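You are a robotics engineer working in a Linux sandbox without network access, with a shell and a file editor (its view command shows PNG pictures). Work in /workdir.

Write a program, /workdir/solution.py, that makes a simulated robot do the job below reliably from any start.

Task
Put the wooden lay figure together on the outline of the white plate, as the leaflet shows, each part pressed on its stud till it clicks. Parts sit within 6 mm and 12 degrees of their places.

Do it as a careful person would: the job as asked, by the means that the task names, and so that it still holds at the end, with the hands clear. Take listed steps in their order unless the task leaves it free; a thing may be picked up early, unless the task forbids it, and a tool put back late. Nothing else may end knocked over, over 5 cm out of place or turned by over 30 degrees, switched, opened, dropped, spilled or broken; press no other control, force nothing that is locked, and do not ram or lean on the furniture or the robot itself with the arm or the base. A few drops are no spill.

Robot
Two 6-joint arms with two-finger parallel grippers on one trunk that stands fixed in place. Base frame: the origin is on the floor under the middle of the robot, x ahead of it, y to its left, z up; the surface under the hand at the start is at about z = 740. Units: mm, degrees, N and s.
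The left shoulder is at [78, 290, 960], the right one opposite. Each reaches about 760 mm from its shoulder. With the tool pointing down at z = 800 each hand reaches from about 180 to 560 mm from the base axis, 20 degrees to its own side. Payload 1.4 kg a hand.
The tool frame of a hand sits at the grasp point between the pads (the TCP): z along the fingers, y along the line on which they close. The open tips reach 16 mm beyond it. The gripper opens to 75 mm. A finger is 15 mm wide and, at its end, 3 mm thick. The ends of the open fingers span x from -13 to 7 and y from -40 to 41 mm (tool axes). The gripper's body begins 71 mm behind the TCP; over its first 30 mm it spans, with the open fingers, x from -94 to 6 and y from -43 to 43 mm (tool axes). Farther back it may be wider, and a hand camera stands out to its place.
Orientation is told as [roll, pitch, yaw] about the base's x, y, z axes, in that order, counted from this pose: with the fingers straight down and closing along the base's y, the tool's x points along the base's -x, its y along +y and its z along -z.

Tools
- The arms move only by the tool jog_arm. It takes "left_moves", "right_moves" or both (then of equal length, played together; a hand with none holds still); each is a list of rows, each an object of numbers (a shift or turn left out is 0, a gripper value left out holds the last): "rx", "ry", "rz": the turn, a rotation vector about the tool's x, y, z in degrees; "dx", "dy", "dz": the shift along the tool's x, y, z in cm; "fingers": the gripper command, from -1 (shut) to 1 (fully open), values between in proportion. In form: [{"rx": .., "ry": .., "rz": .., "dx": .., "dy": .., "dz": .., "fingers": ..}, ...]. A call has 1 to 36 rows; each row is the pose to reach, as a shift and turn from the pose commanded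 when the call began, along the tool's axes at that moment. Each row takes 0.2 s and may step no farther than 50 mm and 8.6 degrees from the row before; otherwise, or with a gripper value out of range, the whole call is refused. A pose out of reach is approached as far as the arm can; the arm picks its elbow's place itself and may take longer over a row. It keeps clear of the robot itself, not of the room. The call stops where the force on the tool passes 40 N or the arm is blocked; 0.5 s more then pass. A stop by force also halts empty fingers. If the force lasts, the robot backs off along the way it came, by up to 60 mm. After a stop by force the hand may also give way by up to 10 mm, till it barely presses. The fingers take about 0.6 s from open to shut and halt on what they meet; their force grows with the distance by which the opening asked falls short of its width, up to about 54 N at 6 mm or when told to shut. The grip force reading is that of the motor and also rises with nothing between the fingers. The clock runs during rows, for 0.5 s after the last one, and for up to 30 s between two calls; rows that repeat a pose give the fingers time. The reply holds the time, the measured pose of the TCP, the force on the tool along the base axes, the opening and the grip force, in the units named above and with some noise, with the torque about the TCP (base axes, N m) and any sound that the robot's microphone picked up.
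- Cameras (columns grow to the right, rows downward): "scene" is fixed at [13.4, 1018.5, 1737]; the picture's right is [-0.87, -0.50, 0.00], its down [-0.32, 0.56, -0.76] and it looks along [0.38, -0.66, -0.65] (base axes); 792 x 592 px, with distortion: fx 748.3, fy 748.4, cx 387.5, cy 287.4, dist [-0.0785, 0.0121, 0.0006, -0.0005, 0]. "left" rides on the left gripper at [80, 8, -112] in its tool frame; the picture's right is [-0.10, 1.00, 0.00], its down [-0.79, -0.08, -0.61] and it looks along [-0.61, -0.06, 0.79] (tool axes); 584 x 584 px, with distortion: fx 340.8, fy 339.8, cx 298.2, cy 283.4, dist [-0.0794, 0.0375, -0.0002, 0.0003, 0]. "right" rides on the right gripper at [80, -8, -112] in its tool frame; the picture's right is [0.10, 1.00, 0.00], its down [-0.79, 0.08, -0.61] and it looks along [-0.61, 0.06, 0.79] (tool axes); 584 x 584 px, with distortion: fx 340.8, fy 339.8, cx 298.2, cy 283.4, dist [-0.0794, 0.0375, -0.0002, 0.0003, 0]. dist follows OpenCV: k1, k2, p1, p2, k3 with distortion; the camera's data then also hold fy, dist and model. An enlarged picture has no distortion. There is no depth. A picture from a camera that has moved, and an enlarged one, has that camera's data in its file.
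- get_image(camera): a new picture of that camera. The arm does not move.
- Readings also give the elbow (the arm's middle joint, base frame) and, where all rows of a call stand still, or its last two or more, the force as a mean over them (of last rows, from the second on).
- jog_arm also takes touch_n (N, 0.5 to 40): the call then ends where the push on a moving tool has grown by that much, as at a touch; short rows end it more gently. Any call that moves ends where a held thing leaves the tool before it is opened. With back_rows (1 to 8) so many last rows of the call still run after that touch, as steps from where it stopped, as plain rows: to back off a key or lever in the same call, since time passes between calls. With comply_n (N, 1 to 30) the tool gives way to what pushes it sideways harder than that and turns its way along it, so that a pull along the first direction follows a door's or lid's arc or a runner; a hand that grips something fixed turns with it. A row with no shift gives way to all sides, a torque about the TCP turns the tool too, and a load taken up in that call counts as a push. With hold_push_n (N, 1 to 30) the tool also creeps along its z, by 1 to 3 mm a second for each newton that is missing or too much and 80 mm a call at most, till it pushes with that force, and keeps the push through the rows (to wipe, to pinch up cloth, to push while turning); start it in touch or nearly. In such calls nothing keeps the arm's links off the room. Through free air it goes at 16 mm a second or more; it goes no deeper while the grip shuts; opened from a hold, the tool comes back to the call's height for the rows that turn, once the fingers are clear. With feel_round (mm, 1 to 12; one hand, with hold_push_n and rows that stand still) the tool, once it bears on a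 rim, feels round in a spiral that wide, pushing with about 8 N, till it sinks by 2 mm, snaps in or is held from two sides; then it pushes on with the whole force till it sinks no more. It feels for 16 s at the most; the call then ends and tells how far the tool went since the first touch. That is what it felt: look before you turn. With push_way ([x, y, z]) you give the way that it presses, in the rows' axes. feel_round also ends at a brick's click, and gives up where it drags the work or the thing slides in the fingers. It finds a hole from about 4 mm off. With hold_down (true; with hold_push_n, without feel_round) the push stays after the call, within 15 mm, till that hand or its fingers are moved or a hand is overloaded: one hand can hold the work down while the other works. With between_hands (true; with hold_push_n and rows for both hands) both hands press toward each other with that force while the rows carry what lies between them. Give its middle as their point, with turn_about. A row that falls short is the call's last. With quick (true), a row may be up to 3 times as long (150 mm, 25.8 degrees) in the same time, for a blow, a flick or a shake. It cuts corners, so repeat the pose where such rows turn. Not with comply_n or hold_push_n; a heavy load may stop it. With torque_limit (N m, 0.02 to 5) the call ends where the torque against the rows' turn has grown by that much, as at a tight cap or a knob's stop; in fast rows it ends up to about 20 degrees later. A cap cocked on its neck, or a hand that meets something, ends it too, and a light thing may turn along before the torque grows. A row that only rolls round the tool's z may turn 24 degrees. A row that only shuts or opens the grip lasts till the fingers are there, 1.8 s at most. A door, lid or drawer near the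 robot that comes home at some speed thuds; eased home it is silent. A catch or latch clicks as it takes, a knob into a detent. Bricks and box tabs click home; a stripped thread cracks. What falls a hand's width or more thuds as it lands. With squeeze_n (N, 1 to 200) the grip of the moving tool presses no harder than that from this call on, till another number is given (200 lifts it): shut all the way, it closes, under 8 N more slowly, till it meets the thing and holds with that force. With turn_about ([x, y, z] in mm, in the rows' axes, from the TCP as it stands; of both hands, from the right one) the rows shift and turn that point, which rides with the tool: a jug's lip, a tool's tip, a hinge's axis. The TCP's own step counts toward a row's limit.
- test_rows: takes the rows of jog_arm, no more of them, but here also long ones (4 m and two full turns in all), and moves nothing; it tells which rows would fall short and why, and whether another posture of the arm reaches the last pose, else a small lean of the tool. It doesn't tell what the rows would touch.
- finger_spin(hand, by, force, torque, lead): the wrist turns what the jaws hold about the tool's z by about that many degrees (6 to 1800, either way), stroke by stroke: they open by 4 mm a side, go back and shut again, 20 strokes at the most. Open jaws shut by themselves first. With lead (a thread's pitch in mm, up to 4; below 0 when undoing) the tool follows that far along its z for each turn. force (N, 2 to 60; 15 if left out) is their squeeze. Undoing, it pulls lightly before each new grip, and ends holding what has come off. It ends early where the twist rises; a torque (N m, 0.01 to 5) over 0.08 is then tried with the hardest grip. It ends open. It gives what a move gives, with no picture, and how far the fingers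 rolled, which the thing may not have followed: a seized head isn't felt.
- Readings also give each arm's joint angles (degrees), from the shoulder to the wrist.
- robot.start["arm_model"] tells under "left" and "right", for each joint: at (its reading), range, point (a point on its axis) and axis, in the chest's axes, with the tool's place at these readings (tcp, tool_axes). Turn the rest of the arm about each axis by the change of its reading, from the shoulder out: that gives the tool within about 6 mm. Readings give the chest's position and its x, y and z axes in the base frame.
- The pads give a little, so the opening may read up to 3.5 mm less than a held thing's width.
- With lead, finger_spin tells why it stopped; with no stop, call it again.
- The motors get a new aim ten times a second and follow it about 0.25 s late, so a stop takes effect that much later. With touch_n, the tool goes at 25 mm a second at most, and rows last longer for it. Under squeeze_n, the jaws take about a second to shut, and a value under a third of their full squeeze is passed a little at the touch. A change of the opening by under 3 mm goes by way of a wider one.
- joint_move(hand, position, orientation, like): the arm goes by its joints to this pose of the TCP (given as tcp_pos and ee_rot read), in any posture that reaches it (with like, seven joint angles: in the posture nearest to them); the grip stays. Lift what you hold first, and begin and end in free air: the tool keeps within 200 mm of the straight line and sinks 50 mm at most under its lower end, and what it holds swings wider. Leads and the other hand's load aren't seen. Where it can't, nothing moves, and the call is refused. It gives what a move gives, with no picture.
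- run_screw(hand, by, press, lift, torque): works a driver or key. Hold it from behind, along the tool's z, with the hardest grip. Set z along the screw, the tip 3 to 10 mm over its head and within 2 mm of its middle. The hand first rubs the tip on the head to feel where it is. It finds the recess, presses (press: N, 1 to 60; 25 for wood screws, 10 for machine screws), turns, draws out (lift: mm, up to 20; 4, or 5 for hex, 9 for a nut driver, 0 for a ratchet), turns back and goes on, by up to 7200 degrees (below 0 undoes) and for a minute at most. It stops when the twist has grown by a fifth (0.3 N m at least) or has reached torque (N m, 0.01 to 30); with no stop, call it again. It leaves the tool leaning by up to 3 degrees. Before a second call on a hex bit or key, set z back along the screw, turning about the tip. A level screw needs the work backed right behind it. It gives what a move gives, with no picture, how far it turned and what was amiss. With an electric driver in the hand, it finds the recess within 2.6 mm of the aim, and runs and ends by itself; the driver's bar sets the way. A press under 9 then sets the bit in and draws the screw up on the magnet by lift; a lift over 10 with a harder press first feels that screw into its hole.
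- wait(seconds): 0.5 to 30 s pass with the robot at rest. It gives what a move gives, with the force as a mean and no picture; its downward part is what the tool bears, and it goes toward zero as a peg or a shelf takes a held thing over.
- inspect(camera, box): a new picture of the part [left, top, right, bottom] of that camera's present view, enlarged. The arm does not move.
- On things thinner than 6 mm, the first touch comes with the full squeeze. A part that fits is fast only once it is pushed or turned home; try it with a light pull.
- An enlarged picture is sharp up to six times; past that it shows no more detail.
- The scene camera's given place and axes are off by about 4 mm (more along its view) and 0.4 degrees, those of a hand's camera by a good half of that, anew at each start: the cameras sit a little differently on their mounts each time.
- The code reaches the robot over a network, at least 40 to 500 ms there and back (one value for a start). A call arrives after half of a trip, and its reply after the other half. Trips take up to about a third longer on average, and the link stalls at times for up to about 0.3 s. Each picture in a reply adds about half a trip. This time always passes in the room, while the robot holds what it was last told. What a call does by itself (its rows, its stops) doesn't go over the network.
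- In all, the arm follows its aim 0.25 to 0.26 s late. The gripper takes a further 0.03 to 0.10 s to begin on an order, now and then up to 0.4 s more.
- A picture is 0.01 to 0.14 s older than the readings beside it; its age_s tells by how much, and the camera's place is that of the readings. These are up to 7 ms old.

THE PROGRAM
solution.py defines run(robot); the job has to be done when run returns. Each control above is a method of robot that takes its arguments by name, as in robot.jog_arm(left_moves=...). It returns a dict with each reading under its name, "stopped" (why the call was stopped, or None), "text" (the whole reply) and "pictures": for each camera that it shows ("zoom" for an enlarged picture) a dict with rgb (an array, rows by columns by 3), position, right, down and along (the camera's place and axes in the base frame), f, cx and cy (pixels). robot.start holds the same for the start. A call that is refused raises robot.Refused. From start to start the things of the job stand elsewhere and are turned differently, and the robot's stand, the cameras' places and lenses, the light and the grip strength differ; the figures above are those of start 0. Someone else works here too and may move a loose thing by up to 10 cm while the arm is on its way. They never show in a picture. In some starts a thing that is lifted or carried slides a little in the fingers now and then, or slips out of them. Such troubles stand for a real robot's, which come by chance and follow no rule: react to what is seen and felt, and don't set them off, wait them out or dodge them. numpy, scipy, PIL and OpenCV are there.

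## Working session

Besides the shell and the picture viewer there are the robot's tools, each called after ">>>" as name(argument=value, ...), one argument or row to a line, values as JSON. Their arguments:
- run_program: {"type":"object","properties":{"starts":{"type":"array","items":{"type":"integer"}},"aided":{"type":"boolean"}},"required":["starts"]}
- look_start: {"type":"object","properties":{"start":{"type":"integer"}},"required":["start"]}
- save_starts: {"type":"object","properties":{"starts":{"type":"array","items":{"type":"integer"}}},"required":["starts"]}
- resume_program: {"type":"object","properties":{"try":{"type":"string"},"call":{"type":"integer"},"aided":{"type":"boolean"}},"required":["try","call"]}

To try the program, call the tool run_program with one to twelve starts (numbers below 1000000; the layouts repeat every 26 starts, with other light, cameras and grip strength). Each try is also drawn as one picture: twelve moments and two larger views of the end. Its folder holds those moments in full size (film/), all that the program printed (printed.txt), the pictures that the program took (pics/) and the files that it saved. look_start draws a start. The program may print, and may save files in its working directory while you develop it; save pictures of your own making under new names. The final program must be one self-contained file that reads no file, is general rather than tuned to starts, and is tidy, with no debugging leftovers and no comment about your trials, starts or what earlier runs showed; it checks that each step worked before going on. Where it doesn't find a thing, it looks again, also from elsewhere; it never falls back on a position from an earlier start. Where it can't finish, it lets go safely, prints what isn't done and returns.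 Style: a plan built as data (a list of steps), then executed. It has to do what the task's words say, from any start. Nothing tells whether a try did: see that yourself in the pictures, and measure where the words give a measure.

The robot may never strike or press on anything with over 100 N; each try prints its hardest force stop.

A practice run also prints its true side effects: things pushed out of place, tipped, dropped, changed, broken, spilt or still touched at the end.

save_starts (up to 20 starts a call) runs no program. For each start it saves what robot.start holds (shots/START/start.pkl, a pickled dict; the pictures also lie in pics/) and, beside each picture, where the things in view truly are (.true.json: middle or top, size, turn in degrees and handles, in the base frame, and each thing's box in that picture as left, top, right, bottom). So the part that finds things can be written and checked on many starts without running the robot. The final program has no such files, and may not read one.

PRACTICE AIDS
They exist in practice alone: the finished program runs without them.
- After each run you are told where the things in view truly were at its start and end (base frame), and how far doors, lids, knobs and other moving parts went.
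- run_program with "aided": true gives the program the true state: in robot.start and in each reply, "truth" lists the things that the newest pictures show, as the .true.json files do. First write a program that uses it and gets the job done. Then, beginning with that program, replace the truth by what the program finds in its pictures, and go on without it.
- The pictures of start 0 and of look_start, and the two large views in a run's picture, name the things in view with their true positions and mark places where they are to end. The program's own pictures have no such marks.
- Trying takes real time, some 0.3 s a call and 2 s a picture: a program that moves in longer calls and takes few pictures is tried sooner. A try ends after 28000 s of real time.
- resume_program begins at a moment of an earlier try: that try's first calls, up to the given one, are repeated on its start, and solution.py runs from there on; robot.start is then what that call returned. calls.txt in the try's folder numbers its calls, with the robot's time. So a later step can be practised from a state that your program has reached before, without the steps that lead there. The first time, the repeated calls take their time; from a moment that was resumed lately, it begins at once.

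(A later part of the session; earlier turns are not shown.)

```bash
cd /workdir; cat src/i_world.py
```

```text
# ------------------------------------------------------------------------------- keeping track of the things

CARRY_HEIGHT = PLATE_TOP + 40  # of the lowest point of the gripper and its load
FLAT, ASLANT, IN_HAND = (1, 1, 8, 5, 5, 2), (10, 10, 10, 5, 5, 3), (5, 5, 5, 3, 3, 3)  # how freely a fit may move a part


class Setback(Exception):
    """A move didn't come off; a fresh look may mend it."""


@dataclass
class Load:
    part: Part
    tool: np.ndarray  # in the part's frame
    width: float  # between the fingers
    seat_cost: float

    def at(self, arm):
        return arm.tool @ inv(self.tool)


class World:
    """The arms, and what is known of the plate and the parts."""

    def __init__(self, robot):
        self.robot, self.belief, self.sounds = robot, Belief(), []
        self.arms = [Arm(robot, hand, self.belief, self.sounds) for hand in SIDE]
        self.bench = self.busy = None
        self.loose = {}  # poses of the loose parts
        self.placed = {}  # poses of the parts of the figure, in the plate's frame
        self.load = None  # in the busy hand

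    @property
    def plate(self):
        return self.belief.plate

    def things(self, but=None):
        poses = {name: self.plate @ T for name, T in self.placed.items()} | self.loose
        return [(PARTS[name], T) for name, T in poses.items() if name != but]

    def relief(self, but=None):
        return relief_of(self.bench, self.plate, [(PLATE, self.plate)] + self.things(but))

    def arm_near(self, point):
        return self.arms[int(point[1] < 0)]

    def travel(self, arm, goal, opening=None):
        """Goes up, across and down to the goal, with the other arm out of the way."""
        if self.busy not in (None, arm):
            self.park(self.busy)
        self.busy = arm
        if arm.slack(goal) < -1:
            raise Setback(f"a place is out of the {arm.hand} arm's reach")
        points = gripper_points(FULL_OPENING)
        if self.load:
            points = np.vstack([points, apply(inv(self.load.tool), self.load.part.corners[::10])])
        clear = max([CARRY_HEIGHT] + [apply(T, part.corners)[:, 2].max() + 15 for part, T in self.things()])

        def lowest(T):
            return apply(T, points)[:, 2].min()

        def at_height(T, height):
            moved = shifted(T, Z * (max(height, clear) - lowest(T)))
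            return moved if lowest(T) < clear or arm.slack(moved) > 3 else T

        start, end = (at_height(T, lowest(T)) for T in (arm.tool, goal))
        across = arm.swing(start, end)
        shares = np.linspace(0, 1, len(across) + 1)[1:]
        heights = lowest(start) + shares * (lowest(end) - lowest(start))
        relief = relief_of(self.bench, self.plate, []) if self.bench else None
        for back in range(0, 200, 30):
            path = [at_height(shifted(T, -back * np.sin(np.pi * s) * X), h) for T, s, h in zip(across, shares, heights)]
            if relief is None or len(path) < 2 or relief.room(apply(np.array(path[:-1]), points)).min() == len(ROOMS) - 1:
                break
        rise = [start, start] if gap(start, arm.tool)[0] > 3 else []
        fall = [end, goal] if gap(end, goal)[0] > 3 else []
        if not arm.line(*rise, *path, *fall, pace=46, opening=opening, after=len(rise)):
            raise Setback(f"the {arm.hand} arm was stopped on its way")

    def park(self, arm):
        self.busy = arm
        self.travel(arm, pose(DOWN, [250, 450 * SIDE[arm.hand], 960]))
        self.busy = None

    def sight_plate(self, arm, view, reach, doubt=0.):
        """Learns from where plate and figure show in the view, up to reach mm from where they should."""
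        plate = self.plate
        group = [(PLATE, HERE)] + [(PARTS[name], T) for name, T in self.placed.items()]
        options = dict(pivot=apply(inv(plate), arm.tool[:3, 3]), others=[(PARTS[n], T) for n, T in self.loose.items()])
        sigma, pixels = (4, 4, 4, 12, 12, 12), reach * view.f / max(view.T[2, 3] - PLATE_TOP, 80)
        fit = view.fit(group, plate, sigma, (12, 8, 6, 4, 3, 2), **options) if reach <= 6 else None
        if fit is None or fit.share < .68:
            fit = max(fit, view.search(group, plate, sigma, min(max(pixels, 24), 130), **options),
                      key=lambda f: f.share if f else -1)
        if fit.share < .55 or fit.seen < 120:
            return False
        if doubt:
            self.belief.place_plate(plate, doubt)
        arm.sight_plate(fit)
        view.T = arm.tool @ arm.camera
        return True

    def facing(self):
        """The yaw at which a hand's picture shows the plate's long side level."""
        return (heading(self.plate) + 180) % 180 - 90

    def view_from_above(self, point, distance, arm=None, row=125):
        arm = arm or self.arm_near(point)
        self.travel(arm, arm.viewpoint(point, distance, self.facing(), row), None if self.load else FULL_OPENING)
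        return arm

    def find_plate(self):
        def scene():
            height, width = self.robot.start["pictures"]["scene"]["rgb"].shape[:2]
            return View(self.robot.inspect(camera="scene", box=[0, 0, width, height])["pictures"]["zoom"])

        views = [scene()]
        for arm in self.arms:
            self.park(arm)
        fit = fit_plate(views + [scene()], (.01, .01, 3, 8, 8, .01))
        self.belief.place_plate(fit.T)
        for arm in self.arms:
            if fit.share < .4:
                self.travel(arm, arm.viewpoint(np.array([560, 60 * SIDE[arm.hand], PLATE_TOP]), 430, 0, 170))
                fit = fit_plate([arm.look()], (5, 5, 5, 20, 20, 20))
                self.belief.place_plate(fit.T, 25)
        if fit.share < .4:
            raise Setback("the plate is not to be seen")

    def calibrate(self, arm):
        """Looks at the plate from a few places to learn how the arm's readings are off."""
        side, found, sightings = SIDE[arm.hand] * Y, False, 0
        for offset, distance, yaw in ((60, 300, 0), (130, 220, -30), (0, 230, -10), (90, 380, 10)):
            target = self.plate[:3, 3] + offset * side - 30 * X
            self.travel(arm, arm.viewpoint(target, distance, self.facing() + yaw * SIDE[arm.hand], 190), FULL_OPENING)
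            found = found or arm.find_fingers()
            sightings += self.sight_plate(arm, arm.look(np.array([.1, 0, .9, .8]) * arm.lens[2]), 10 if sightings else 55)
            if found and sightings >= 2:
                return
        if sightings < 2:
            raise Setback(f"the {arm.hand} hand doesn't see the plate")

    def lookouts(self):
        """Arms and points to look at that cover the table round the plate."""
        middle = self.bench.frame[:3, 3] if self.bench else self.plate[:3, 3]
        return [(arm, middle + [ahead, aside * SIDE[arm.hand], -9]) for arm in self.arms
                for ahead, aside in ((-190, 60), (-190, 340), (30, 340))]

    def overview(self, arm, point, distance=430):
        self.view_from_above(point, distance, arm)
        self.sight_plate(arm, arm.look_at(apply(self.plate, np.c_[PLATE_CORNERS, np.zeros(4)]), 0), 6)
        return arm.look()

    def survey(self):
        """Finds the board and all the loose parts."""
        views = [self.overview(arm, point) for arm, point in self.lookouts()]
        self.bench = self.bench or Bench(views, self.plate)
        self.loose = {}
        names = [name for name in PARTS if name not in self.placed]
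        spots = [spot for view in views for spot in self.spots_in(view)]
        records, done = [], []
        for spot in sorted(spots, key=lambda s: (self.remote(s), s[1])):
            if len(self.loose) == len(names):
                break
            if any(norm(spot - other) < 14 for other in done) or any(
                    norm(apply(T, part.corners)[:, :2] - spot[:2], axis=1).min() < 13 for part, T in self.things()):
                continue
            done.append(spot)
            records.append(self.study(spot, names))
            scores = np.array([[record[n].score if n in record else 0 for n in names] for record in records])
            self.loose = {names[j]: records[i][names[j]].T for i, j in zip(*linear_sum_assignment(scores, maximize=True))
                          if scores[i, j] > .6 and records[i][names[j]].share > .45}

    def remote(self, point):
        return self.bench.outside(point, self.plate)[0] > 65 and apply(inv(self.bench.frame), point)[1] > self.bench.high[1] + 65

    def spots_in(self, view, split=False):
        return unexplained(view, self.bench, self.plate, self.things(), split)

    def study(self, spot, names):
        """Looks closely at a spot and tells how well each of the named parts fits what lies there."""
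        arm = self.busy
        if arm:
            f, centre, size = arm.lens
            camera = arm.tool @ arm.camera
            local, ray = apply(inv(camera), spot), spot - camera[:3, 3]
            column, row = (local[:2] / local[2] * f + centre) / size
            room = 50 * f / local[2] / size
        if not arm or not (room < column < 1 - room and room < row < .43 - room / 2 and unit(ray)[2] < -.72 and norm(ray) < 500):
            arm = self.view_from_above(spot + [0, 70, 0], 370)
        view = arm.look_at(spot + ring((0, 0), 62, 0, 8), 0)
        return Patch(view, spot, self.bench, self.plate, self.things()).recognise(names)

    def search(self, name, near):
        """Looks for a part that isn't where it was: near a point first, then everywhere."""
        self.loose.pop(name, None)
        lookouts = [(None, near, 330), (None, near - 60 * X, 450)] + [(*lookout, 430) for lookout in self.lookouts()]
        for split in (False, True):
            tried = []
            for arm, point, distance in lookouts:
                view = self.overview(arm or self.arm_near(point), point, distance)
                spots = [s for s in self.spots_in(view, split) if not self.remote(s) or norm(s - near) < 110]
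                for spot in sorted(spots, key=lambda s: norm(s - near)):
                    if sum(norm(spot - other) < 18 for other in tried) < 2:
                        tried.append(spot)
                        self.identify(spot)
                        if name in self.loose:
                            return
            if not split:
                self.survey()
                if name in self.loose:
                    return
        raise Setback(f"the {name} is not to be found")

    def identify(self, spot):
        """Takes note of the loose part at a spot, be it one that is missing or one that was moved there."""
        fits = self.study(spot, [name for name in PARTS if name not in self.placed])
        name = max(fits, key=lambda n: fits[n].score + .08 * (n not in self.loose), default=None)
        if name and fits[name].score > (.72 if name in self.loose else .6) and fits[name].share > .45:
            self.loose[name] = fits[name].T

    def refit(self, view, name, T, reach):
        """The pose of a part that should lie within reach mm of T, or None."""
        part = PARTS[name]
        flat = tilt(T) < 4 and self.bench.flat_under(apply(T, part.corners), self.plate, 1)
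        if flat:
            T = level_pose(*T[:2, 3], self.bench.level(T[:3, 3], self.plate), heading(T))
        pixels = reach * view.f / norm(T[:3, 3] - view.T[:3, 3])
        fit = view.search([(part, HERE)], T, FLAT if flat else ASLANT, min(pixels, 90), .62, others=self.things(name))
        return fit.T if fit.share > .48 and fit.seen > 40 else None

    def refit_load(self, arm, view):
        """Measures how the part sits in the hand, and keeps it from being taken for something behind it."""
        part, grasp = self.load.part, self.load.tool
        tool, pivot = view.T @ inv(arm.camera), apply(grasp, 10 * Z)
        T, group = tool @ inv(grasp), [(part, HERE)]
        fit = view.fit(group, T, IN_HAND, (12, 8, 6, 4, 3, 2, 2), pivot=pivot)
        turns = [0 * X] + [angle * axis for angle in (20, -20, 40, -40) for axis in (tool[:3, 1], T[:3, 0])]
        for k, way in enumerate(turns):
            if fit.share > (.5 if k else .62):
                break
            other = view.search(group, turned_about(apply(T, pivot), turn(way)) @ T, np.multiply(IN_HAND, 2), 60, .62, pivot=pivot)
            fit = other if other.share > fit.share + .03 else fit
        if fit.share > .42:
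            self.load.tool = inv(fit.T) @ tool
        view.blind.append((part, inv(self.load.tool @ arm.camera)))
        return fit.share > .42
```

```bash
cd /workdir; cat src/j_hands.py
```

```text
# ------------------------------------------------------------------------------------------ handling the parts


class Hands(World):
    """Takes parts up, passes them from hand to hand and puts them down."""

    def __init__(self, robot):
        super().__init__(robot)
        self.misses = []  # names and tool poses, in the part's frame, of grasps that came to nothing

    def seat_of(self, name):
        """The part's place in the plate's frame: its eye on the stud as that stands, its far end on the outline."""
        part = PARTS[name]
        if part.parent not in self.placed:
            return part.seat
        eye = apply(self.placed[part.parent] @ inv(PARTS[part.parent].seat), part.seat[:3, 3])
        way = apply(part.seat, part.length * X) - eye
        return level_pose(*eye[:2], 0, np.degrees(np.arctan2(way[1], way[0])))

    def seat_costs(self, name, grasps, later=None):
        """For each arm, the cost of seating the part with each grasp; later is the plate's pose by then."""
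        plate, relief = self.plate, None
        if later is not None:
            before = list(PARTS.values())[:list(PARTS).index(name)]
            plate, relief = later, relief_of(self.bench, later, [(part, later @ part.seat) for part in before])
        relief = relief or self.relief(name)
        return [grasps.rate_seat(arm, plate @ self.seat_of(name), relief)[0] for arm in self.arms]

    def grasp_costs(self, name, grasps, T):
        """For each arm, the cost of each grasp on the part as it lies, and the opening to come with."""
        relief = self.relief(name)
        costs, openings = np.swapaxes([grasps.rate(arm, T, relief) for arm in self.arms], 0, 1)
        shy = sum(5 * (np.abs(grasps.T - G)[:, :3].max(1) < [.4, .4, .4, 6]).all(1) for n, G in self.misses if n == name)
        if not np.isfinite(costs).any():
            raise Setback(f"there is no way to grasp the {name}")
        return costs + grasps.cost + shy, openings

    def put_down_plan(self, name, first, later=None, strays=()):
        """The best spot to put a part on with one of the first grasps, with a view to seating it from there."""
        part, relief = PARTS[name], self.relief(name)
        grasps = grasps_of(part)
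        second = shortlist(self.arms, grasps, [grasps.cost + c for c in self.seat_costs(name, grasps, later)])
        poses, costs = free_spots(part, self.bench, self.plate, self.things(name), later)
        for stray in strays:
            costs = costs + 50 * (norm(apply(poses, part.middle) - stray, axis=1) < part.radius + 50)
        plan = best_spot((poses, costs), relief, first, second)
        if plan[1] is None:
            cost, *rest = best_spot((poses, costs + np.abs(poses[:, 1, 3]) / 40), relief, first, None)
            plan = cost + 100, *rest
        return plan

    def pick_plan(self, name, later=None):
        """The arm, the grasp and the opening to take a part up with, and whether to seat it with that grasp."""
        part, T = PARTS[name], self.loose[name]
        upright = tilt(T) < OVERTURNED
        grasps = grasps_of(part) if upright else grasps_overturned(part, T)
        costs, openings = self.grasp_costs(name, grasps, T)
        onward = np.full(costs.shape, np.inf)
        if not upright:
            for k in np.argsort(costs.min(0))[:30]:
                onward[:, k] = min(grasps_of(part).rate_beside(grasps.T[k], grasps.width[k]).min(), 50)
        elif later is None:
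            onward[:] = self.seat_costs(name, grasps)
        a, k = np.unravel_index((costs + onward).argmin(), costs.shape)
        direct = costs[a, k] + onward[a, k]
        if upright and direct > REGRASP_COST + 4:
            cost, _, chosen = self.put_down_plan(name, shortlist(self.arms, grasps, costs), later)
            if cost + REGRASP_COST < direct:
                a = self.arms.index(chosen[0])
                k = np.argsort(costs[a])[chosen[1]]
                return self.arms[a], grasps[k], openings[a, k], False
            if not np.isfinite(direct):
                raise Setback(f"there is nowhere to put the {name}")
        return self.arms[a], grasps[k], openings[a, k], upright

    def close_on(self, arm, name, T, grasp, opening):
        """Comes down on a part that has just been seen at the pose T and shuts the fingers on it."""
        target, up = T @ grasp.T, T[:3, 2] if tilt(T) < OVERTURNED else Z
        arm.line(shifted(target, 24 * up), shifted(target, 20 * up), pace=8)
        arm.settle(shifted(target, 20 * up), np.clip((opening - grasp.width) / 8, .7, 1.6), FINGER_TIP * Z, 3)
        for _ in range(2):
            miss = apply(target, FINGER_TIP * Z) - apply(arm.tool, FINGER_TIP * Z)
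            if norm(miss) < 1.5 or not arm.nudge(miss * (1 if norm(miss) > 10 else .7), pace=6):
                break
        short = (arm.tool[:3, 3] - target[:3, 3]) @ up
        if short < 3.5:
            arm.grip(0)
            if max(grasp.width - 7, 1.5) < arm.width < grasp.width + 5:
                return
            arm.grip(opening)
        self.misses.append((name, grasp.T))
        arm.nudge(35 * up)
        raise Setback(f"the grasp on the {name} missed")

    def pick(self, name, later=None):
        """Takes a part up, the right way up, and tells whether the grasp was chosen for seating it."""
        part = PARTS[name]
        for _ in range(5):
            if name not in self.loose:
                self.search(name, self.plate[:3, 3])
            arm, grasp, opening, direct = self.pick_plan(name, later)
            T = self.loose[name]
            self.travel(arm, shifted(T @ grasp.T, 36 * (T[:3, 2] if tilt(T) < OVERTURNED else Z)), opening)
            seen = self.refit(arm.look_at(apply(T, part.corners), 30), name, T, 10)
            if seen is None:
                self.search(name, apply(T, part.middle))
                if gap(self.loose[name], T)[0] < 10:
                    self.misses.append((name, grasp.T))
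                continue
            self.loose[name] = seen
            if gap(seen @ grasp.T, T @ grasp.T)[0] < 7 and gap(seen, T)[1] < 8:
                break
        else:
            raise Setback(f"the {name} doesn't show clearly")
        self.close_on(arm, name, seen, grasp, opening)
        self.load = Load(part, inv(self.loose.pop(name)) @ arm.tool, arm.width, grasp.seat_cost)
        arm.nudge(32 * Z, pace=12)
        if not self.look_at_load(arm)[1]:
            self.misses.append((name, grasp.T))
            arm.nudge(-30 * Z, pace=12)
            self.let_go(arm, opening, seen)
            raise Setback(f"the {name} doesn't show in the hand")
        if tilt(seen) >= OVERTURNED:
            self.hand_over(arm)
        return direct

    def look_at_load(self, arm, also=(), margin=30):
        """Makes sure that the load is still there; gives a view of it and of further points, and whether it shows."""
        part = self.load.part
        if arm.width < max(self.load.width - 6, 1.5):
            self.load = None
            self.search(part.name, np.array([*arm.tool[:2, 3], BOARD_TOP]))
            raise Setback(f"the {part.name} slipped out of the fingers")
        view = arm.look_at(np.vstack([apply(self.load.at(arm), part.corners), *also]), margin)
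        return view, self.refit_load(arm, view)

    def carry(self, arm, T, height):
        """Brings the load over the pose T and gives a view from there."""
        try:
            self.travel(arm, shifted(T @ self.load.tool, height * Z))
        finally:
            view, _ = self.look_at_load(arm, [apply(T, self.load.part.corners)] * bool(height), 50)
        return view

    def hand_over(self, giver):
        """Passes the load to the other hand, which takes it from its upper side."""
        part, taker = self.load.part, self.arms[giver is self.arms[0]]
        costs = grasps_of(part).rate_beside(self.load.tool, giver.width + 2)
        best = np.argsort(costs)[:80]
        grasps = replace(grasps_of(part)[best], cost=costs[best])
        cost, T, k = meeting_pose(part, giver, self.load.tool, taker, grasps)
        if not np.isfinite(cost):
            raise Setback(f"the {part.name} can't be passed to the other hand")
        self.carry(giver, T, 0)
        grasp, T, empty = grasps[k], self.load.at(giver), taker
        opening, self.busy = grasp.width + 2 * GAPS[1], taker
        try:
            self.travel(taker, apart(taker, T @ grasp.T), opening)
            for back, reach in ((45, 70), (26, 30)):
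                taker.line(T @ grasp.T @ pose(p=-back * Z), pace=20)
                view = taker.look_at(apply(T, part.corners), 40)
                fit = view.search([(part, HERE)], T, (3, 3, 3, 8, 8, 8), reach, .6,
                                  others=[(gripper_shape(round(giver.width)), T @ self.load.tool)])
                T = fit.T if fit.share > .4 else T
            if fit.share <= .4:
                raise Setback(f"the {part.name} doesn't show to the other hand")
            for back in (24, 0):
                taker.line(T @ grasp.T @ pose(p=-back * Z), pace=6)
                taker.nudge(.7 * (apply(T @ grasp.T, (FINGER_TIP - back) * Z) - apply(taker.tool, FINGER_TIP * Z)))
            taker.grip(0)
            if not max(grasp.width - 7, 1.5) < taker.width < grasp.width + 5:
                raise Setback(f"the other hand missed the {part.name}")
            self.load, empty = Load(part, inv(T) @ taker.tool, taker.width, grasp.seat_cost), giver
        finally:
            empty.grip(empty.width + 2 * GAPS[1])
            empty.line(empty.tool @ pose(p=-45 * Z), apart(empty, empty.tool), pace=15)
            self.park(empty)
            self.busy = taker if empty is giver else giver
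        self.look_at_load(taker)

    def let_go(self, arm, opening, T):
        """Opens, backs off and notes that the part lies about at T."""
        self.loose[self.load.part.name], self.load = T, None
        arm.grip(opening)
        arm.nudge(38 * Z, pace=12)

    def put_down(self, later=None):
        """Lays the load flat on a free spot from which it can be taken up for seating."""
        arm, part, strays = self.busy, self.load.part, []
        for _ in range(3):
            held = Grasps.held(self.load, (0, 1.5, 3))
            _, spot, chosen = self.put_down_plan(part.name, [(arm, held, held.cost)], later, strays)
            if spot is None:
                return self.unload()
            outline = apply(spot, part.corners)[:, :2]
            found = [s for s in self.spots_in(self.carry(arm, spot, 32)) if norm(outline - s[:2], axis=1).min() < 20]
            if not found:
                break
            strays += found
        target = shifted(spot @ self.load.tool, held.cost[chosen[1]] * Z)
        arm.line(shifted(target, 10 * Z), shifted(target, -1.5 * Z), pace=8)
        T = self.load.at(arm)
        self.let_go(arm, chosen[2], level_pose(*T[:2, 3], spot[2, 3], heading(T)))
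        seen = self.refit(arm.look_at(apply(spot, part.corners), 30), part.name, self.loose[part.name], 8)
        if seen is None:
            self.search(part.name, apply(spot, part.middle))
        else:
            self.loose[part.name] = seen

    def unload(self):
        """Lays the load down in whatever attitude it has with the fingers pointing down."""
        arm, part = self.busy, self.load.part
        spots, costs = free_spots(part, self.bench, self.plate, self.things())
        points = np.vstack([gripper_points(FULL_OPENING), apply(inv(self.load.tool), part.corners)])
        tools = spots @ pose(DOWN, [*part.middle[:2], points[:, 2].max() + 2])
        tool = tools[(3 * costs + reach_cost(arm.slack(tools) - 10) + norm(tools[:, :2, 3] - WORK_POINT[:2], axis=1) / 100).argmin()]
        self.travel(arm, shifted(tool, 30 * Z))
        arm.line(tool, pace=8)
        self.let_go(arm, self.load.width + 2 * GAPS[2], self.load.at(arm))
        self.search(part.name, tool[:3, 3])
```

```bash
cd /workdir; cat src/k_job.py; cat dev/aid.py dev/brief.py dev/loads.py dev/m.py dev/recs.py; cat tmp/b2.py
```

```text
# ---------------------------------------------------------------------------------------------------- the job

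WORK_DISTANCE, LONGEST_PULL = 462., 180.  # where the plate's stud is best for the arms; what still leaves it well on the board
NEAR_ENOUGH = np.array([4., 8.])  # of a part's ends and its heading, with some to spare
STYLE = [0]


def lineage(name):
    """The part, the one that it is pressed onto, and so on down to the plate."""
    return [name, *lineage(PARTS[name].parent)] if name else []


def ends(name, T):
    return apply(T, np.outer([0, PARTS[name].length], X))


class Job(Hands):
    def __init__(self, robot):
        super().__init__(robot)
        self.unheard = 0  # joints that stayed silent however they were pressed

    def look_at_seat(self, arm, name):
        """Measures the held part against the figure, and tells whether both showed."""
        view, sharp = self.look_at_load(arm, [apply(self.plate @ self.seat_of(name), ring((0, 0), 30, 8))], 40)
        return self.sight_plate(arm, view, 4) and sharp

    def insert(self, name, roll, short, opening):
        """Slips the held part's eye over its stud, down to short of its seat, and lets go."""
        arm, part = self.busy, PARTS[name]
        rise, mouth = (STUD_TOP - EYE_BOTTOM, EYE_BOTTOM * Z) if part.parent else (PLATE_STUD_TOP, 0 * Z)

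        def seat():
            return self.plate @ self.seat_of(name) @ seat_roll(roll)

        def miss(height):
            return apply(seat(), mouth) + height * Z - apply(self.load.at(arm), mouth)

        view = self.carry(arm, seat(), rise + 24)
        if not self.sight_plate(arm, view, 10, 1.5):
            self.find_plate_again(arm)
            view = self.carry(arm, seat(), rise + 24)
        if part.parent:
            self.refit_placed(view, part.parent)
        for _ in range(4):
            arm.line(*(shifted(seat() @ self.load.tool, (rise + above) * Z) for above in (8, 4)), pace=7)
            for k, within in enumerate((.35, .45, .5, .55, .65, .8)):
                sharp = self.look_at_seat(arm, name)
                target, point = shifted(seat() @ self.load.tool, (rise + 2) * Z), apply(inv(self.load.tool), mouth)
                if sharp and arm.settle(target, within, point, 0):
                    break
                arm.settle(target, .6, point, 1 if k else 2) if norm(miss(rise + 2)[:2]) > .6 else arm.settle(target, 0, point, 1)
            clicks = self.joints()
            arm.nudge(miss(short)[2] * Z, pace=1.5)
            self.look_at_seat(arm, name)
            if -miss(0)[2] < rise - 2.6 and norm(miss(0)[:2]) < 2.5:
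                break
            arm.nudge(miss(rise + 12)[2] * Z)
        else:
            return False
        for _ in range(5 * (short == 0)):
            if self.joints() != clicks:
                break
            arm.nudge(-1.6 * Z)
        self.let_go(arm, opening, level_pose(*seat()[:2, 3], PLATE_TOP, heading(self.load.at(arm))))
        view = arm.look_at(apply(seat(), part.corners), 70)
        self.sight_plate(arm, view, 4, .5)
        self.placed[name] = inv(self.plate) @ self.loose.pop(name)
        if not self.refit_placed(view, name) or gap(self.placed[name], self.seat_of(name))[0] > 2.2:
            del self.placed[name]
            self.search(name, apply(seat(), part.middle))
            if gap(self.loose[name], seat())[0] < 3 and gap(self.loose[name], seat())[1] < 8:
                self.placed[name] = level_pose(*self.seat_of(name)[:2, 3], 0, heading(inv(self.plate) @ self.loose.pop(name)))
        return True

    def refit_placed(self, view, name):
        """Measures where a part of the figure lies, and tells whether it shows there."""
        part, T = PARTS[name], self.plate @ self.placed[name]
        options = dict(pivot=np.zeros(3), others=self.things(name))
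        fit = view.fit([(part, HERE)], T, (.3, .3, 4, .5, .5, .1), (12, 8, 6, 4, 3, 2, 2), **options)
        if fit.share < .6 and fit.seen > 60:
            fit = max(fit, view.search([(part, HERE)], T, (2, 2, 10, 2, 2, 1), 40, .6, **options), key=lambda f: f.share)
        if fit.share < .48 or fit.seen < 100:
            return False
        T = inv(self.plate) @ fit.T
        self.placed[name] = level_pose(*T[:2, 3], 0, heading(T))
        return True

    def joints(self):
        """How many joints are fast, going by their sounds."""
        return self.sounds.count("snap") - self.sounds.count("pop") + self.unheard

    def press(self, name):
        """Presses a part of the figure down next to its eye with the shut fingertips, till it clicks or for 16 mm."""
        part, relief = PARTS[name], self.relief()
        x = BODY_START + 5 if part.parent else -9
        top = part.skin[norm(part.skin[:, :2] - [x, 0], axis=1) < 3, 2].max()
        T = self.plate @ self.placed[name]
        tips = np.array([T @ pinch((x, 0, top), yaw, lean) for yaw in range(0, 360, 15) for lean in LEANS])
        cost = 12 * (1 - tips[:, 2, 2] ** 2) + ROOM_COST[relief.room(apply(shifted(tips, 3.5 * Z), gripper_points(0.)))] / 2
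        costs = [cost + reach_cost(arm.slack(tips) - 2) + (3 - np.einsum("nij,ij->n", tips[:, :3, :3], arm.tool[:3, :3])) / 4
                 + 1.5 * (arm is not self.busy) for arm in self.arms]
        a, k = np.unravel_index(np.argmin(costs), np.shape(costs))
        arm, local = self.arms[a], inv(self.plate) @ tips[k]
        self.travel(arm, shifted(tips[k], 22 * Z), 0)
        self.sight_plate(arm, arm.look_at(apply(T, ring((0, 0), 60, 0)), 20), 6, .5)
        target = self.plate @ local
        arm.line(shifted(target, 8 * Z), shifted(target, 4 * Z), pace=7)
        arm.settle(shifted(target, 4 * Z), 1, FINGER_TIP * Z, 2)
        clicks = self.joints()
        for step in (target[2, 3] - arm.tool[2, 3] - 3, -2, -2, -2, -3, -4):
            if not arm.nudge(step * Z, pace=2) or self.joints() > clicks:
                break
        arm.jog([shifted(arm.read, rise * Z) for rise in (6, 14, 26, 40, 48, 48)], FULL_OPENING, after=4)
        view = arm.look_at(apply(T, part.corners), 70)
        self.sight_plate(arm, view, 4, .5)
        self.refit_placed(view, name)

    def fasten(self, name):
        """Presses joints, from the named part's on towards the plate and then the others, till all have clicked."""
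        chain = lineage(name)
        for joint in chain + [n for n in reversed(self.placed) if n not in chain] + chain:
            if self.joints() >= len(self.placed):
                break
            self.press(joint)
        self.unheard += len(self.placed) - self.joints()

    def off_outline(self, name):
        part, T = PARTS[name], self.placed[name]
        return np.array([norm(ends(name, T) - ends(name, part.seat), axis=1).max(), gap(T, part.seat)[1]])

    def measure_figure(self):
        """Looks at the figure from above and gives the parts that don't show in their places."""
        unseen = set(self.placed)
        for x in (-130, 20, 150):
            names = [n for n in self.placed if n in unseen and abs(apply(self.placed[n], PARTS[n].middle)[0] - x) < 85]
            if names:
                arm = self.view_from_above(apply(self.plate, x * X), 270, row=165)
                view = arm.look_at(np.vstack([apply(self.plate @ self.placed[n], PARTS[n].corners) for n in names]), 35)
                self.sight_plate(arm, view, 8, 1)
                unseen -= {n for n in names if self.refit_placed(view, n)}
        return unseen

    def turn_joint(self, name):
        """Turns back the joint that does most to bring the named part and those that move with it to their places."""
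        options = []
        for joint in lineage(name):
            moved, eye = [n for n in self.placed if joint in lineage(n)], self.placed[joint][:3, 3]
            now = np.vstack([ends(n, self.placed[n]) for n in moved]) - eye
            due = np.vstack([ends(n, PARTS[n].seat) for n in moved]) - eye
            angle = np.degrees(np.arctan2(np.cross(now, due)[:, 2].sum(), (now * due).sum()))
            handle = [n for n in moved if n.startswith("wooden")][-1] if joint.startswith("wooden") else joint
            options.append((norm(now - due) ** 2 - norm(now @ turn(angle * Z).T - due) ** 2, joint, handle, angle))
        _, joint, handle, angle = max(options)
        T, grasps = self.plate @ self.placed[handle], grasps_of(PARTS[handle])
        costs, openings = self.grasp_costs(handle, grasps, T)
        a, k = np.unravel_index((costs + np.minimum(grasps.seat_cost, 20)).argmin(), costs.shape)
        arm = self.arms[a]
        self.travel(arm, shifted(T @ grasps.T[k], 36 * Z), openings[a, k])
        self.sight_plate(arm, arm.look_at(apply(T, PARTS[handle].corners), 70), 6, .5)
        self.close_on(arm, handle, self.plate @ self.placed[handle], grasps[k], openings[a, k])
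        eye, start = apply(self.plate, self.placed[joint][:3, 3]), arm.tool
        arc = [turned_about(eye, turn(share * angle * Z)) @ start for share in np.linspace(0, 1, 7)[1:]]
        arm.line(*arc, pace=3)
        arm.nudge((arc[-1][:3, 3] - arm.tool[:3, 3]) * [.8, .8, 0], pace=2)
        arm.grip(openings[a, k])
        arm.nudge(38 * Z, pace=12)
        for n in self.placed:
            if joint in lineage(n):
                self.placed[n] = turned_about(apply(inv(self.plate), eye), turn(angle * Z)) @ self.placed[n]
        self.fasten(joint)

    def straighten(self):
        for left in range(5, -1, -1):
            self.measure_figure()
            name = max(self.placed, key=lambda n: (self.off_outline(n) / NEAR_ENOUGH).max())
            if (self.off_outline(name) < NEAR_ENOUGH).all() or not left:
                return
            self.turn_joint(name)

    def find_plate_again(self, arm):
        for distance, reach in ((230, 20), (400, 110)):
            self.view_from_above(self.plate[:3, 3], distance, arm, 170)
            view = arm.look(np.array([.1, 0, .9, .8]) * arm.lens[2])
            if self.load:
                self.refit_load(arm, view)
            if self.sight_plate(arm, view, reach, reach / 3):
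                return
        raise Setback("the plate is not where it was")

    def work_place(self):
        frame = self.bench.frame
        return shifted(frame, -X * np.clip(frame[0, 3] - WORK_DISTANCE, 0, LONGEST_PULL))

    def in_the_way(self):
        later = self.work_place()
        return [name for name, T in self.loose.items() if min(
            self.bench.outside(apply(T, PARTS[name].corners), plate)[1].min() for plate in (blend(self.plate, later, .5), later)) < 10]

    # --------------------------------------------------------------------------------------------------- steps

    def look_round(self):
        self.find_plate()
        for arm in self.arms:
            self.calibrate(arm)
        self.survey()
        for name in PARTS:
            if name not in self.loose:
                self.search(name, self.plate[:3, 3])

    def clear_the_way(self):
        """Moves the parts that lie between the plate and its work place."""
        later = self.work_place()
        for _ in range(2 * len(PARTS)):
            if gap(later, self.plate)[0] < 15 or not self.in_the_way():
                return
            self.pick(self.in_the_way()[0], later)
            self.put_down(later)

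    def pull_plate(self):
        """Draws the plate towards the robot by its stud."""
        later = self.work_place()
        grasps = Grasps.at(PLATE, [((0, 0, 5), yaw, 2 * STUD_RADIUS, 0, 0) for yaw in range(0, 180, 15)])
        for _ in range(3):
            if gap(later, self.plate)[0] < 15:
                return
            relief = relief_of(self.bench, self.plate, self.things())
            costs = [grasps.cost + grasps.rate(arm, self.plate, relief)[0] + reach_cost(arm.slack(later @ grasps.T)) for arm in self.arms]
            a, k = np.unravel_index(np.argmin(costs), np.shape(costs))
            arm = self.arms[a]
            self.travel(arm, shifted(self.plate @ grasps.T[k], 36 * Z), 25)
            if self.sight_plate(arm, arm.look_at(apply(self.plate, ring((0, 0), 70, 0)), 20), 10, 1):
                self.close_on(arm, "plate", self.plate, grasps[k], 25)
                start, way = arm.tool, later[:3, 3] - self.plate[:3, 3]
                for share in np.linspace(0, 1, int(norm(way) / 50) + 2)[1:]:
                    if not arm.line(shifted(start, share * way), pace=10):
                        break
                self.belief.place_plate(shifted(self.plate, arm.tool[:3, 3] - start[:3, 3]), 5)
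                arm.grip(25)
                arm.nudge(45 * Z)
            self.find_plate_again(arm)
        raise Setback("the plate doesn't come closer")

    def assemble(self, name):
        """Puts a part on its stud and presses it home."""
        part, pops = PARTS[name], self.sounds.count("pop")
        for _ in range(6):
            if name in self.placed:
                break
            outline = apply(self.plate @ self.seat_of(name), part.corners[::3])[:, None, :2]
            for other, T in list(self.loose.items()):
                if other != name and norm(outline - apply(T, PARTS[other].corners[::3])[:, :2], axis=2).min() < 14:
                    self.pick(other, self.plate)
                    self.put_down(self.plate)
            direct = self.pick(name)
            held = Grasps.held(self.load, (0, 1.5, 3) if STYLE[0] else (2, 3, 3.5))
            costs, rolls, openings = held.rate_seat(self.busy, self.plate @ self.seat_of(name), self.relief())
            k = (costs + 2 * held.cost).argmin()
            if not (costs[k] < (np.inf if direct else 6) and self.insert(name, rolls[k], held.cost[k], openings[k])):
                self.put_down()
        if name not in self.placed:
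            raise Setback(f"the {name} doesn't go on its stud")
        self.fasten(name)
        if self.sounds.count("pop") > pops or (self.off_outline(name) > NEAR_ENOUGH).any():
            self.straighten()

    def go_over_figure(self):
        """Sets right what is off the outline; if a joint has ever popped, presses them all once more."""
        self.straighten()
        if "pop" in self.sounds or self.unheard:
            for name in list(self.placed):
                self.unheard = min(self.unheard, self.unheard + len(self.placed) - self.joints())
                self.press(name)
                self.fasten(name)
            self.straighten()

    def push_plate_back(self):
        """Pushes the plate's near edge with the open fingers till it lies where it did."""
        home = self.bench.frame
        near = -np.sign(home[0, 1])
        edge = [PLATE_CORNERS[:, 0].mean(), PLATE_CORNERS[1 + (near > 0), 1] + 3 * near, -5.5]
        pushes = np.array([pinch(edge, -90 * near, lean) for lean in (30, 35, 40, 45)])
        costs = [reach_cost(arm.slack(self.plate @ pushes)) + reach_cost(arm.slack(home @ pushes)) + [3, 2, 1, 0] for arm in self.arms]
        a, k = np.unravel_index(np.argmin(costs), np.shape(costs))
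        arm, push = self.arms[a], pushes[k]
        for _ in range(3):
            if gap(home, self.plate)[0] < 15:
                return
            before = shifted(push, 14 * near * Y)
            self.travel(arm, shifted(self.plate @ before, 40 * Z), FULL_OPENING)
            self.sight_plate(arm, arm.look(), 8, 1)
            arm.line(self.plate @ before, pace=10)
            arm.settle(self.plate @ before, 2, tries=2)
            start = self.plate
            for share in np.linspace(0, 1, int(gap(start, home)[0] / 35) + 2):
                if not arm.line(blend(start, home, share) @ push, pace=6):
                    break
            self.belief.place_plate(arm.tool @ inv(push), 5)
            arm.line(arm.tool @ inv(push) @ before, shifted(arm.tool @ inv(push) @ before, 50 * Z))
            self.find_plate_again(arm)
        raise Setback("the plate doesn't go back")

    def withdraw(self):
        if self.busy:
            self.park(self.busy)

    def attempt(self, step, *arguments):
        """Carries out a step, starting afresh with empty hands after a setback; gives what stood in its way, if anything."""
        setbacks = []
        while len(setbacks) < 12 and not any(setbacks.count(s) > 3 for s in setbacks):
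            try:
                if self.load:
                    self.put_down() if tilt(self.load.tool) > 180 - OVERTURNED - 20 else self.unload()
                getattr(self, step)(*arguments)
                return None
            except (Setback, self.robot.Refused) as setback:
                setbacks.append(str(setback))
                self.note(setback)
        return setbacks[-1]

    def note(self, setback):
        pass


PLAN = ([("look_round",), ("clear_the_way",), ("pull_plate",)] + [("assemble", row[0]) for row in LEAFLET]
        + [("go_over_figure",), ("push_plate_back",), ("withdraw",)])
from load import *
np.set_printoptions(linewidth=200,suppress=True,precision=1)
def truth_pose(t):
    name={'red handbag':'red bag'}.get(t['name'],t['name']); p=PARTS[name]
    c=p.corners@p.seat[:3,:3].T; mid=(c.min(0)+c.max(0))/2
    R=turn(Z*t['yaw']); return name,pose(R@p.seat[:3,:3],np.array(t['centre'])-R@mid)
def truths(r): return {{'red handbag':'red bag'}.get(t['name'],t['name']):t for t in r.get('truth',[])}
class Spy:
    "wraps the robot: logs stops and sounds, keeps the truth and the last picture"
    def __init__(s,robot): s.r=robot; s.start=robot.start; s.Refused=robot.Refused; s.truth=truths(robot.start); s.n=0; s.t=robot.start.get('t',0)
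    def __getattr__(s,k):
        f=getattr(s.r,k)
        def call(**a):
            r=f(**a); s.n+=1; s.last=r; s.t=r.get('t',s.t)
            s.fresh=truths(r); s.truth.update(s.fresh)
            odd=[l for l in r['text'].split('\n') if l.startswith(('heard','stopped')) or 'reach' in l]
            if odd: print('   !! call',s.n,'t',s.t,[o[:400] for o in odd])
            return r
        return call
import sys,re
# compact story of a log
for path in sys.argv[1:]:
    out=[]; print('==',path)
    for l in open(path+'/log.txt'):
        l=l.rstrip().replace('wooden ','')
        m=re.match(r"\[(\d+) +(\d+)\] (.*)",l); n=m and m.group(1); t=m.group(3).strip() if m else l.strip()
        if t.startswith('STEP'): out.append('\n%s %s'%(n,re.sub(r"STEP \d+ |assemble |[\[\]']","",t).replace(' style ',' s')+':'))
        elif t.startswith('!!'):
            c=re.match(r"!! call (\d+)",t).group(1); w=re.findall(r'snap|pop|thud|stopped|out of reach',t); out.append('<%s@%s>'%('+'.join(w),c))
        elif t.startswith('inserted'): out.append('ins' if 'True True' in t else 'INSFAIL')
        elif t.startswith('pressed'): out.append('p('+re.sub(r' (left|right) joints.*','',t[8:])+')')
        elif t.startswith('plan'): out.append('pick'+('*' if 'staged' in t else '')+t[t.find(' at ')-5:t.find(' at ')].strip()[-5:][0].upper().replace('E','L'))
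        elif re.match('SETBACK|SEARCH|HANDOVER|UNLOAD|TURN',t): out.append(t[:60])
    print(' '.join(out))
import sys,re,numpy as np
for path in sys.argv[1:]:
    print('==',path); cur=None; rows=[]
    for l in open(path+'/log.txt'):
        l=l.replace('wooden ','')
        m=re.search(r'\[(\d+).* plan (.*?) (left|right) at.*tip (\[.*?\]) lean (\S+)',l)
        if m: cur=dict(n=m[1],name=m[2],hand=m[3][0],tip=m[4],lean=m[5],sh=[],j=[],eye=[])
        m=re.search(r'load (\w+) (\S+)/(\d+) \[(.*)\]',l)
        if m and cur: v=np.array(m[4].split(),float); cur['sh'].append(float(m[2])); cur['j'].append((np.linalg.norm(v[:3]),np.linalg.norm(v[3:])))
        m=re.search(r'EYE \[(.*?)\]',l)
        if m: cur['eye'].append(np.array(m[1].split(),float))
        if ' inserted ' in l:
            j=np.array(cur['j']); print('%4s %-15s %s x%-5s lean %3s share %.2f..%.2f first %.1f/%.1f later %.1f/%.1f looks %d last eye %s %s'%(cur['n'],cur['name'],cur['hand'],cur['tip'][1:].split()[0],cur['lean'],min(cur['sh']),max(cur['sh']),*j[0],*j[1:].max(0),len(cur['eye']),cur['eye'][-1],'' if 'True True' in l else 'FAIL'))
import sys,cv2,glob,numpy as np
# montage of overlays: run cols size patterns...
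run,cols,size=sys.argv[1],int(sys.argv[2]),int(sys.argv[3]); ims=[]
for p in sys.argv[4:]:
    for f in sorted(glob.glob('/workdir/runs/%s/dbg/%s*'%(run,p))):
        im=cv2.resize(cv2.imread(f),(size,size),interpolation=cv2.INTER_AREA); cv2.putText(im,f.split('/')[-1][:-4],(4,16),0,.5,(255,255,255),2); cv2.putText(im,f.split('/')[-1][:-4],(4,16),0,.5,(0,0,0),1); ims.append(im)
while len(ims)%cols: ims.append(np.zeros_like(ims[0]))
cv2.imwrite('/workdir/tmp/m.png',np.vstack([np.hstack(ims[i:i+cols]) for i in range(0,len(ims),cols)]))
from load import *
np.set_printoptions(linewidth=200,suppress=True,precision=2)
def records(run,kind=None):
    out=[]
    with open('/workdir/runs/%s/fits.pkl'%run,'rb') as f:
        while True:
            try: r=pickle.load(f)
            except EOFError: break
            r['run']=run
            if kind is None or r['tag'].startswith(kind): out.append(r)
    return out
def shape_of(n,r): return PLATE if n=='plate' else gripper_shape(round(r['width'])) if n=='gripper' else PARTS[n]
def view_of(r,k=1.):
    rgb=cv2.imdecode(r['png'],1)[:,:,::-1]
    if k<1: rgb=cv2.resize(rgb,None,fx=k,fy=k,interpolation=cv2.INTER_AREA)
    v=View(dict(f=r['f']*min(k,1),cx=(r['centre'][0]+.5)*min(k,1)-.5,cy=(r['centre'][1]+.5)*min(k,1)-.5,rgb=rgb),r['cam'])
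    v.blind=[(shape_of(n,r),b) for n,b in r['blind']]; return v
def holds(run):
    out=[]; last=None
    for r in records(run):
        if r['tag'].startswith('load'):
            if last is None or last['tag']!=r['tag']: out.append([])
            out[-1].append(r); last=r
        elif r['tag'].startswith('refit'): last=None
    return out
def local(r): return inv(r['cam'])@r['T']
import sys; sys.path.insert(0,'/workdir/dev')
from recs import *
H=[h for run in ('025_start8','025_start11','025_start6','025_start1') for h in holds(run) if 4<=len(h)<=20]
def old(view,part,T,tool):
    pivot=apply(inv(T)@tool,10*Z); group=[(part,HERE)]
    fit = view.fit(group, T, IN_HAND, (12, 8, 6, 4, 3, 2, 2), pivot=pivot)
    turns = [0 * X] + [angle * axis for angle in (20, -20, 40, -40) for axis in (tool[:3, 1], T[:3, 0])]
    for k, way in enumerate(turns):
        if fit.share > (.5 if k else .62): break
        other = view.search(group, turned_about(apply(T, pivot), turn(way)) @ T, np.multiply(IN_HAND, 2), 60, .62, pivot=pivot)
        fit = other if other.share > fit.share + .03 else fit
    return fit
def new(view,part,T,tool):
    pivot=apply(inv(T)@tool,10*Z); group=[(part,HERE)]
    fit = view.fit(group, T, IN_HAND, (4, 3, 2, 2), pivot=pivot); near=fit.share
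    other = view.fit(group, T, IN_HAND, (12, 8, 6, 4, 4, 3, 2, 2), pivot=pivot)
    fit = other if other.share > fit.share + .04 else fit
    turns = [0 * X] + [angle * axis for angle in (12, -12, 25, -25, 42, -42) for axis in (tool[:3, 1], T[:3, 0])]
    for k, way in enumerate(turns):
        if fit.share > (.58 if k else .66): break
        other = view.search(group, turned_about(apply(T, pivot), turn(way)) @ T, np.multiply(IN_HAND, 2), 40, .66, pivot=pivot)
        other = view.fit(group, other.T, IN_HAND, (4,3,2,2), pivot=pivot)
        fit = other if other.share > fit.share + .04 else fit
    return fit
cases=[]
for h in H:
    part=PARTS[h[0]['group'][0][0]]
    for r in (h[0],h[2]):
        s=r['f']/norm(apply(local(r),part.middle)); v=view_of(r,5/s); cases.append((r,s,part,v.fit([(part,I4)],r['T'],IN_HAND,(4,3,2,2)).T))
for label,sp,sr,pitch in (('none',.2,.3,0),('small',1.2,2.5,0),('slip',2.5,3,14),('big',3,4,30)):
  for fn,px in ((old,99),(new,5),(new,4)):
    rng=np.random.default_rng(1); err=[];acc=[];t=time.time()
    for r,s,part,T in cases[::1 if pitch==0 else 2]:
        v=view_of(r,px/s); tool=v.T@r['blind'][0][1]
        S=shifted(turned_about(apply(tool,10*Z),turn(rng.normal(0,sr,3)+tool[:3,1]*rng.normal(0,pitch))),rng.normal(0,sp,3))@T
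        f=fn(v,part,S,tool); err.append(norm(apply(f.T,8*Z)-apply(T,8*Z))); acc.append(f.share)
    err,acc=np.array(err),np.array(acc)
    print(label,fn.__name__,px,'n',len(err),'>.5mm',(err>.5).sum(),'>1.2',(err>1.2).sum(),'of these share',np.sort(acc[err>1.2])[-5:],'low right',np.sort(acc[err<1.2])[:3],'%.2fs'%((time.time()-t)/len(err)))
```

```bash
cd /workdir; grep -n -E "^\[(5[01][0-9]|5[2-7][0-9]) " runs/025_start11/log.txt | cut -c1-190 | head -70; ls runs/025_start11/pics | grep -E "^5[12]"
```

```text
442:[500 1339]    load True 0.80/189 [-0.1 -0.2 -0.   0.2  0.  -0.4]
443:[500 1339]    sight r True 0.80/158 [ 0.  -0.  -0.   0.   0.1  0.2]
444:[500 1339]      EYE [0.1 0.4 0.9] turn [-0.  -0.3 -0.2] F [0.9 0.2 2.5] True
446:[502 1344]    grip 26.6 -> 26.2 [0.2 0.6 0.6]
447:[504 1347]    sight r True 0.86/192 [-0.1 -0.  -0.1  0.7 -0.3 -0.9]
448:[504 1347]    placed dark foot True 0.76/224 [-0.1 -0.4  0. ] off [0.5 0.2]
449:[504 1347]  inserted True True joints 10 of 10
450:[504 1347] STEP 13 assemble ['pale foot'] style 0
451:[504 1347]  plan pale foot left at [543. 292. 751.] tilt 1 tip [ 2.7  1.6 12.6] lean 40 w 16.0 open 32.0 cost 5.3 slack 14 direct
452:[507 1356]    refit pale foot 0.80/225 [ 0.3  0.5 -0.4  0.   1.3 -1.2]
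453:[510 1362]    grip 0.0 -> 13.6 [0.8 0.1 3.4]
454:[512 1367]    load True 0.45/149 [-8.2 14.1  2.  -9.8 -3.   8.8]
455:[512 1367]    spot cost 2.4 [395.  55. 758.]
456:[514 1378]    load True 0.46/100 [ 0.7  0.5  0.3  2.4  0.7 -0.2]
457:[516 1384]    grip 24.1 -> 24.6 [-0.9  0.8  0.7]
458:[518 1387]    refit pale foot 0.23/232 None
459:[518 1387]  SEARCH pale foot [401.  41. 766.]
460:[520 1392]    sight l True 0.88/4589 [-0.  -0.   0.1 -0.7 -0.3  0.1]
461:[522 1395]    study [420.  27. 755.] [('pale upper arm', 0.26, 0.5, 24), ('pale forearm', 0.23, 0.47, 1)]
462:[524 1400]    sight l True 0.85/4544 [-0.  -0.1  0.1  0.1  0.   0.2]
463:[527 1405]    study [425.  23. 755.] [('pale upper arm', 0.23, 0.48, 176), ('pale forearm', 0.18, 0.39, 0)]
464:[529 1408]    sight l True 0.88/4541 [-0.1 -0.  -0.2  0.6 -0.5 -0.2]
465:[532 1414]    sight l True 0.86/3186 [-0.1 -0.1  0.1  0.2 -0.5 -0.5]
466:[535 1419]    sight l True 0.85/1032 [-0.  -0.   0.1 -0.5 -0.2 -0.1]
467:[539 1427]    sight r True 0.88/4594 [-0.1  0.   0.1  0.2 -1.2  0.2]
468:[542 1433]    sight r True 0.85/3125 [-0.1  0.1 -0.1 -0.1 -0.1 -0.7]
469:[545 1438]    sight r True 0.93/750 [-0.  -0.  -0.1  0.6  0.  -0.2]
470:[549 1447]    sight l True 0.87/4501 [-0.1 -0.  -0.1  0.3 -0.3 -0.1]
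471:[552 1454]    sight l True 0.86/3222 [-0.1 -0.1 -0.   0.1 -0.1 -0.3]
472:[555 1459]    sight l True 0.86/998 [-0.  -0.   0.1 -0.3 -0.2 -0. ]
473:[559 1467]    sight r True 0.87/4576 [-0.1  0.   0.1  0.  -0.4  0. ]
474:[562 1472]    sight r True 0.85/3164 [-0.   0.1 -0.1  0.1  0.  -0.3]
475:[565 1477]    sight r True 0.94/753 [-0.   0.  -0.1  0.4 -0.1 -0.1]
476:[568 1483]    study [ 320. -405.  755.] [('dark hand', 0.82, 0.83, 26)]
477:[570 1487]    study [ 617. -403.  755.] [('red bag', 0.79, 0.88, 1)]
478:[572 1491]    study [ 360. -321.  755.] [('dark forearm', 0.88, 0.89, 0), ('dark hand', 0.67, 0.72, 0)]
479:[575 1498]    study [422.  15. 755.] [('pale foot', 0.94, 0.94, 0)]
480:[577 1502]    study [536. 373. 755.] [('pale forearm', 0.79, 0.88, 0), ('pale foot', 0.69, 0.73, 0)]
481:[578 1504]    study [501. 460. 755.] [('pale hand', 0.87, 0.87, 0), ('pale foot', 0.63, 0.68, 0)]
482:[579 1505]    study [571. 494. 755.] [('pale upper arm', 0.8, 0.78, 1), ('pale foot', 0.68, 0.64, 0)]
511_zoom.json
511_zoom.png
513_zoom.json
513_zoom.png
515_zoom.json
515_zoom.png
517_zoom.json
517_zoom.png
520_zoom.json
520_zoom.png
523_zoom.json
523_zoom.png
525_zoom.json
525_zoom.png
529_zoom.json
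529_zoom.png
```

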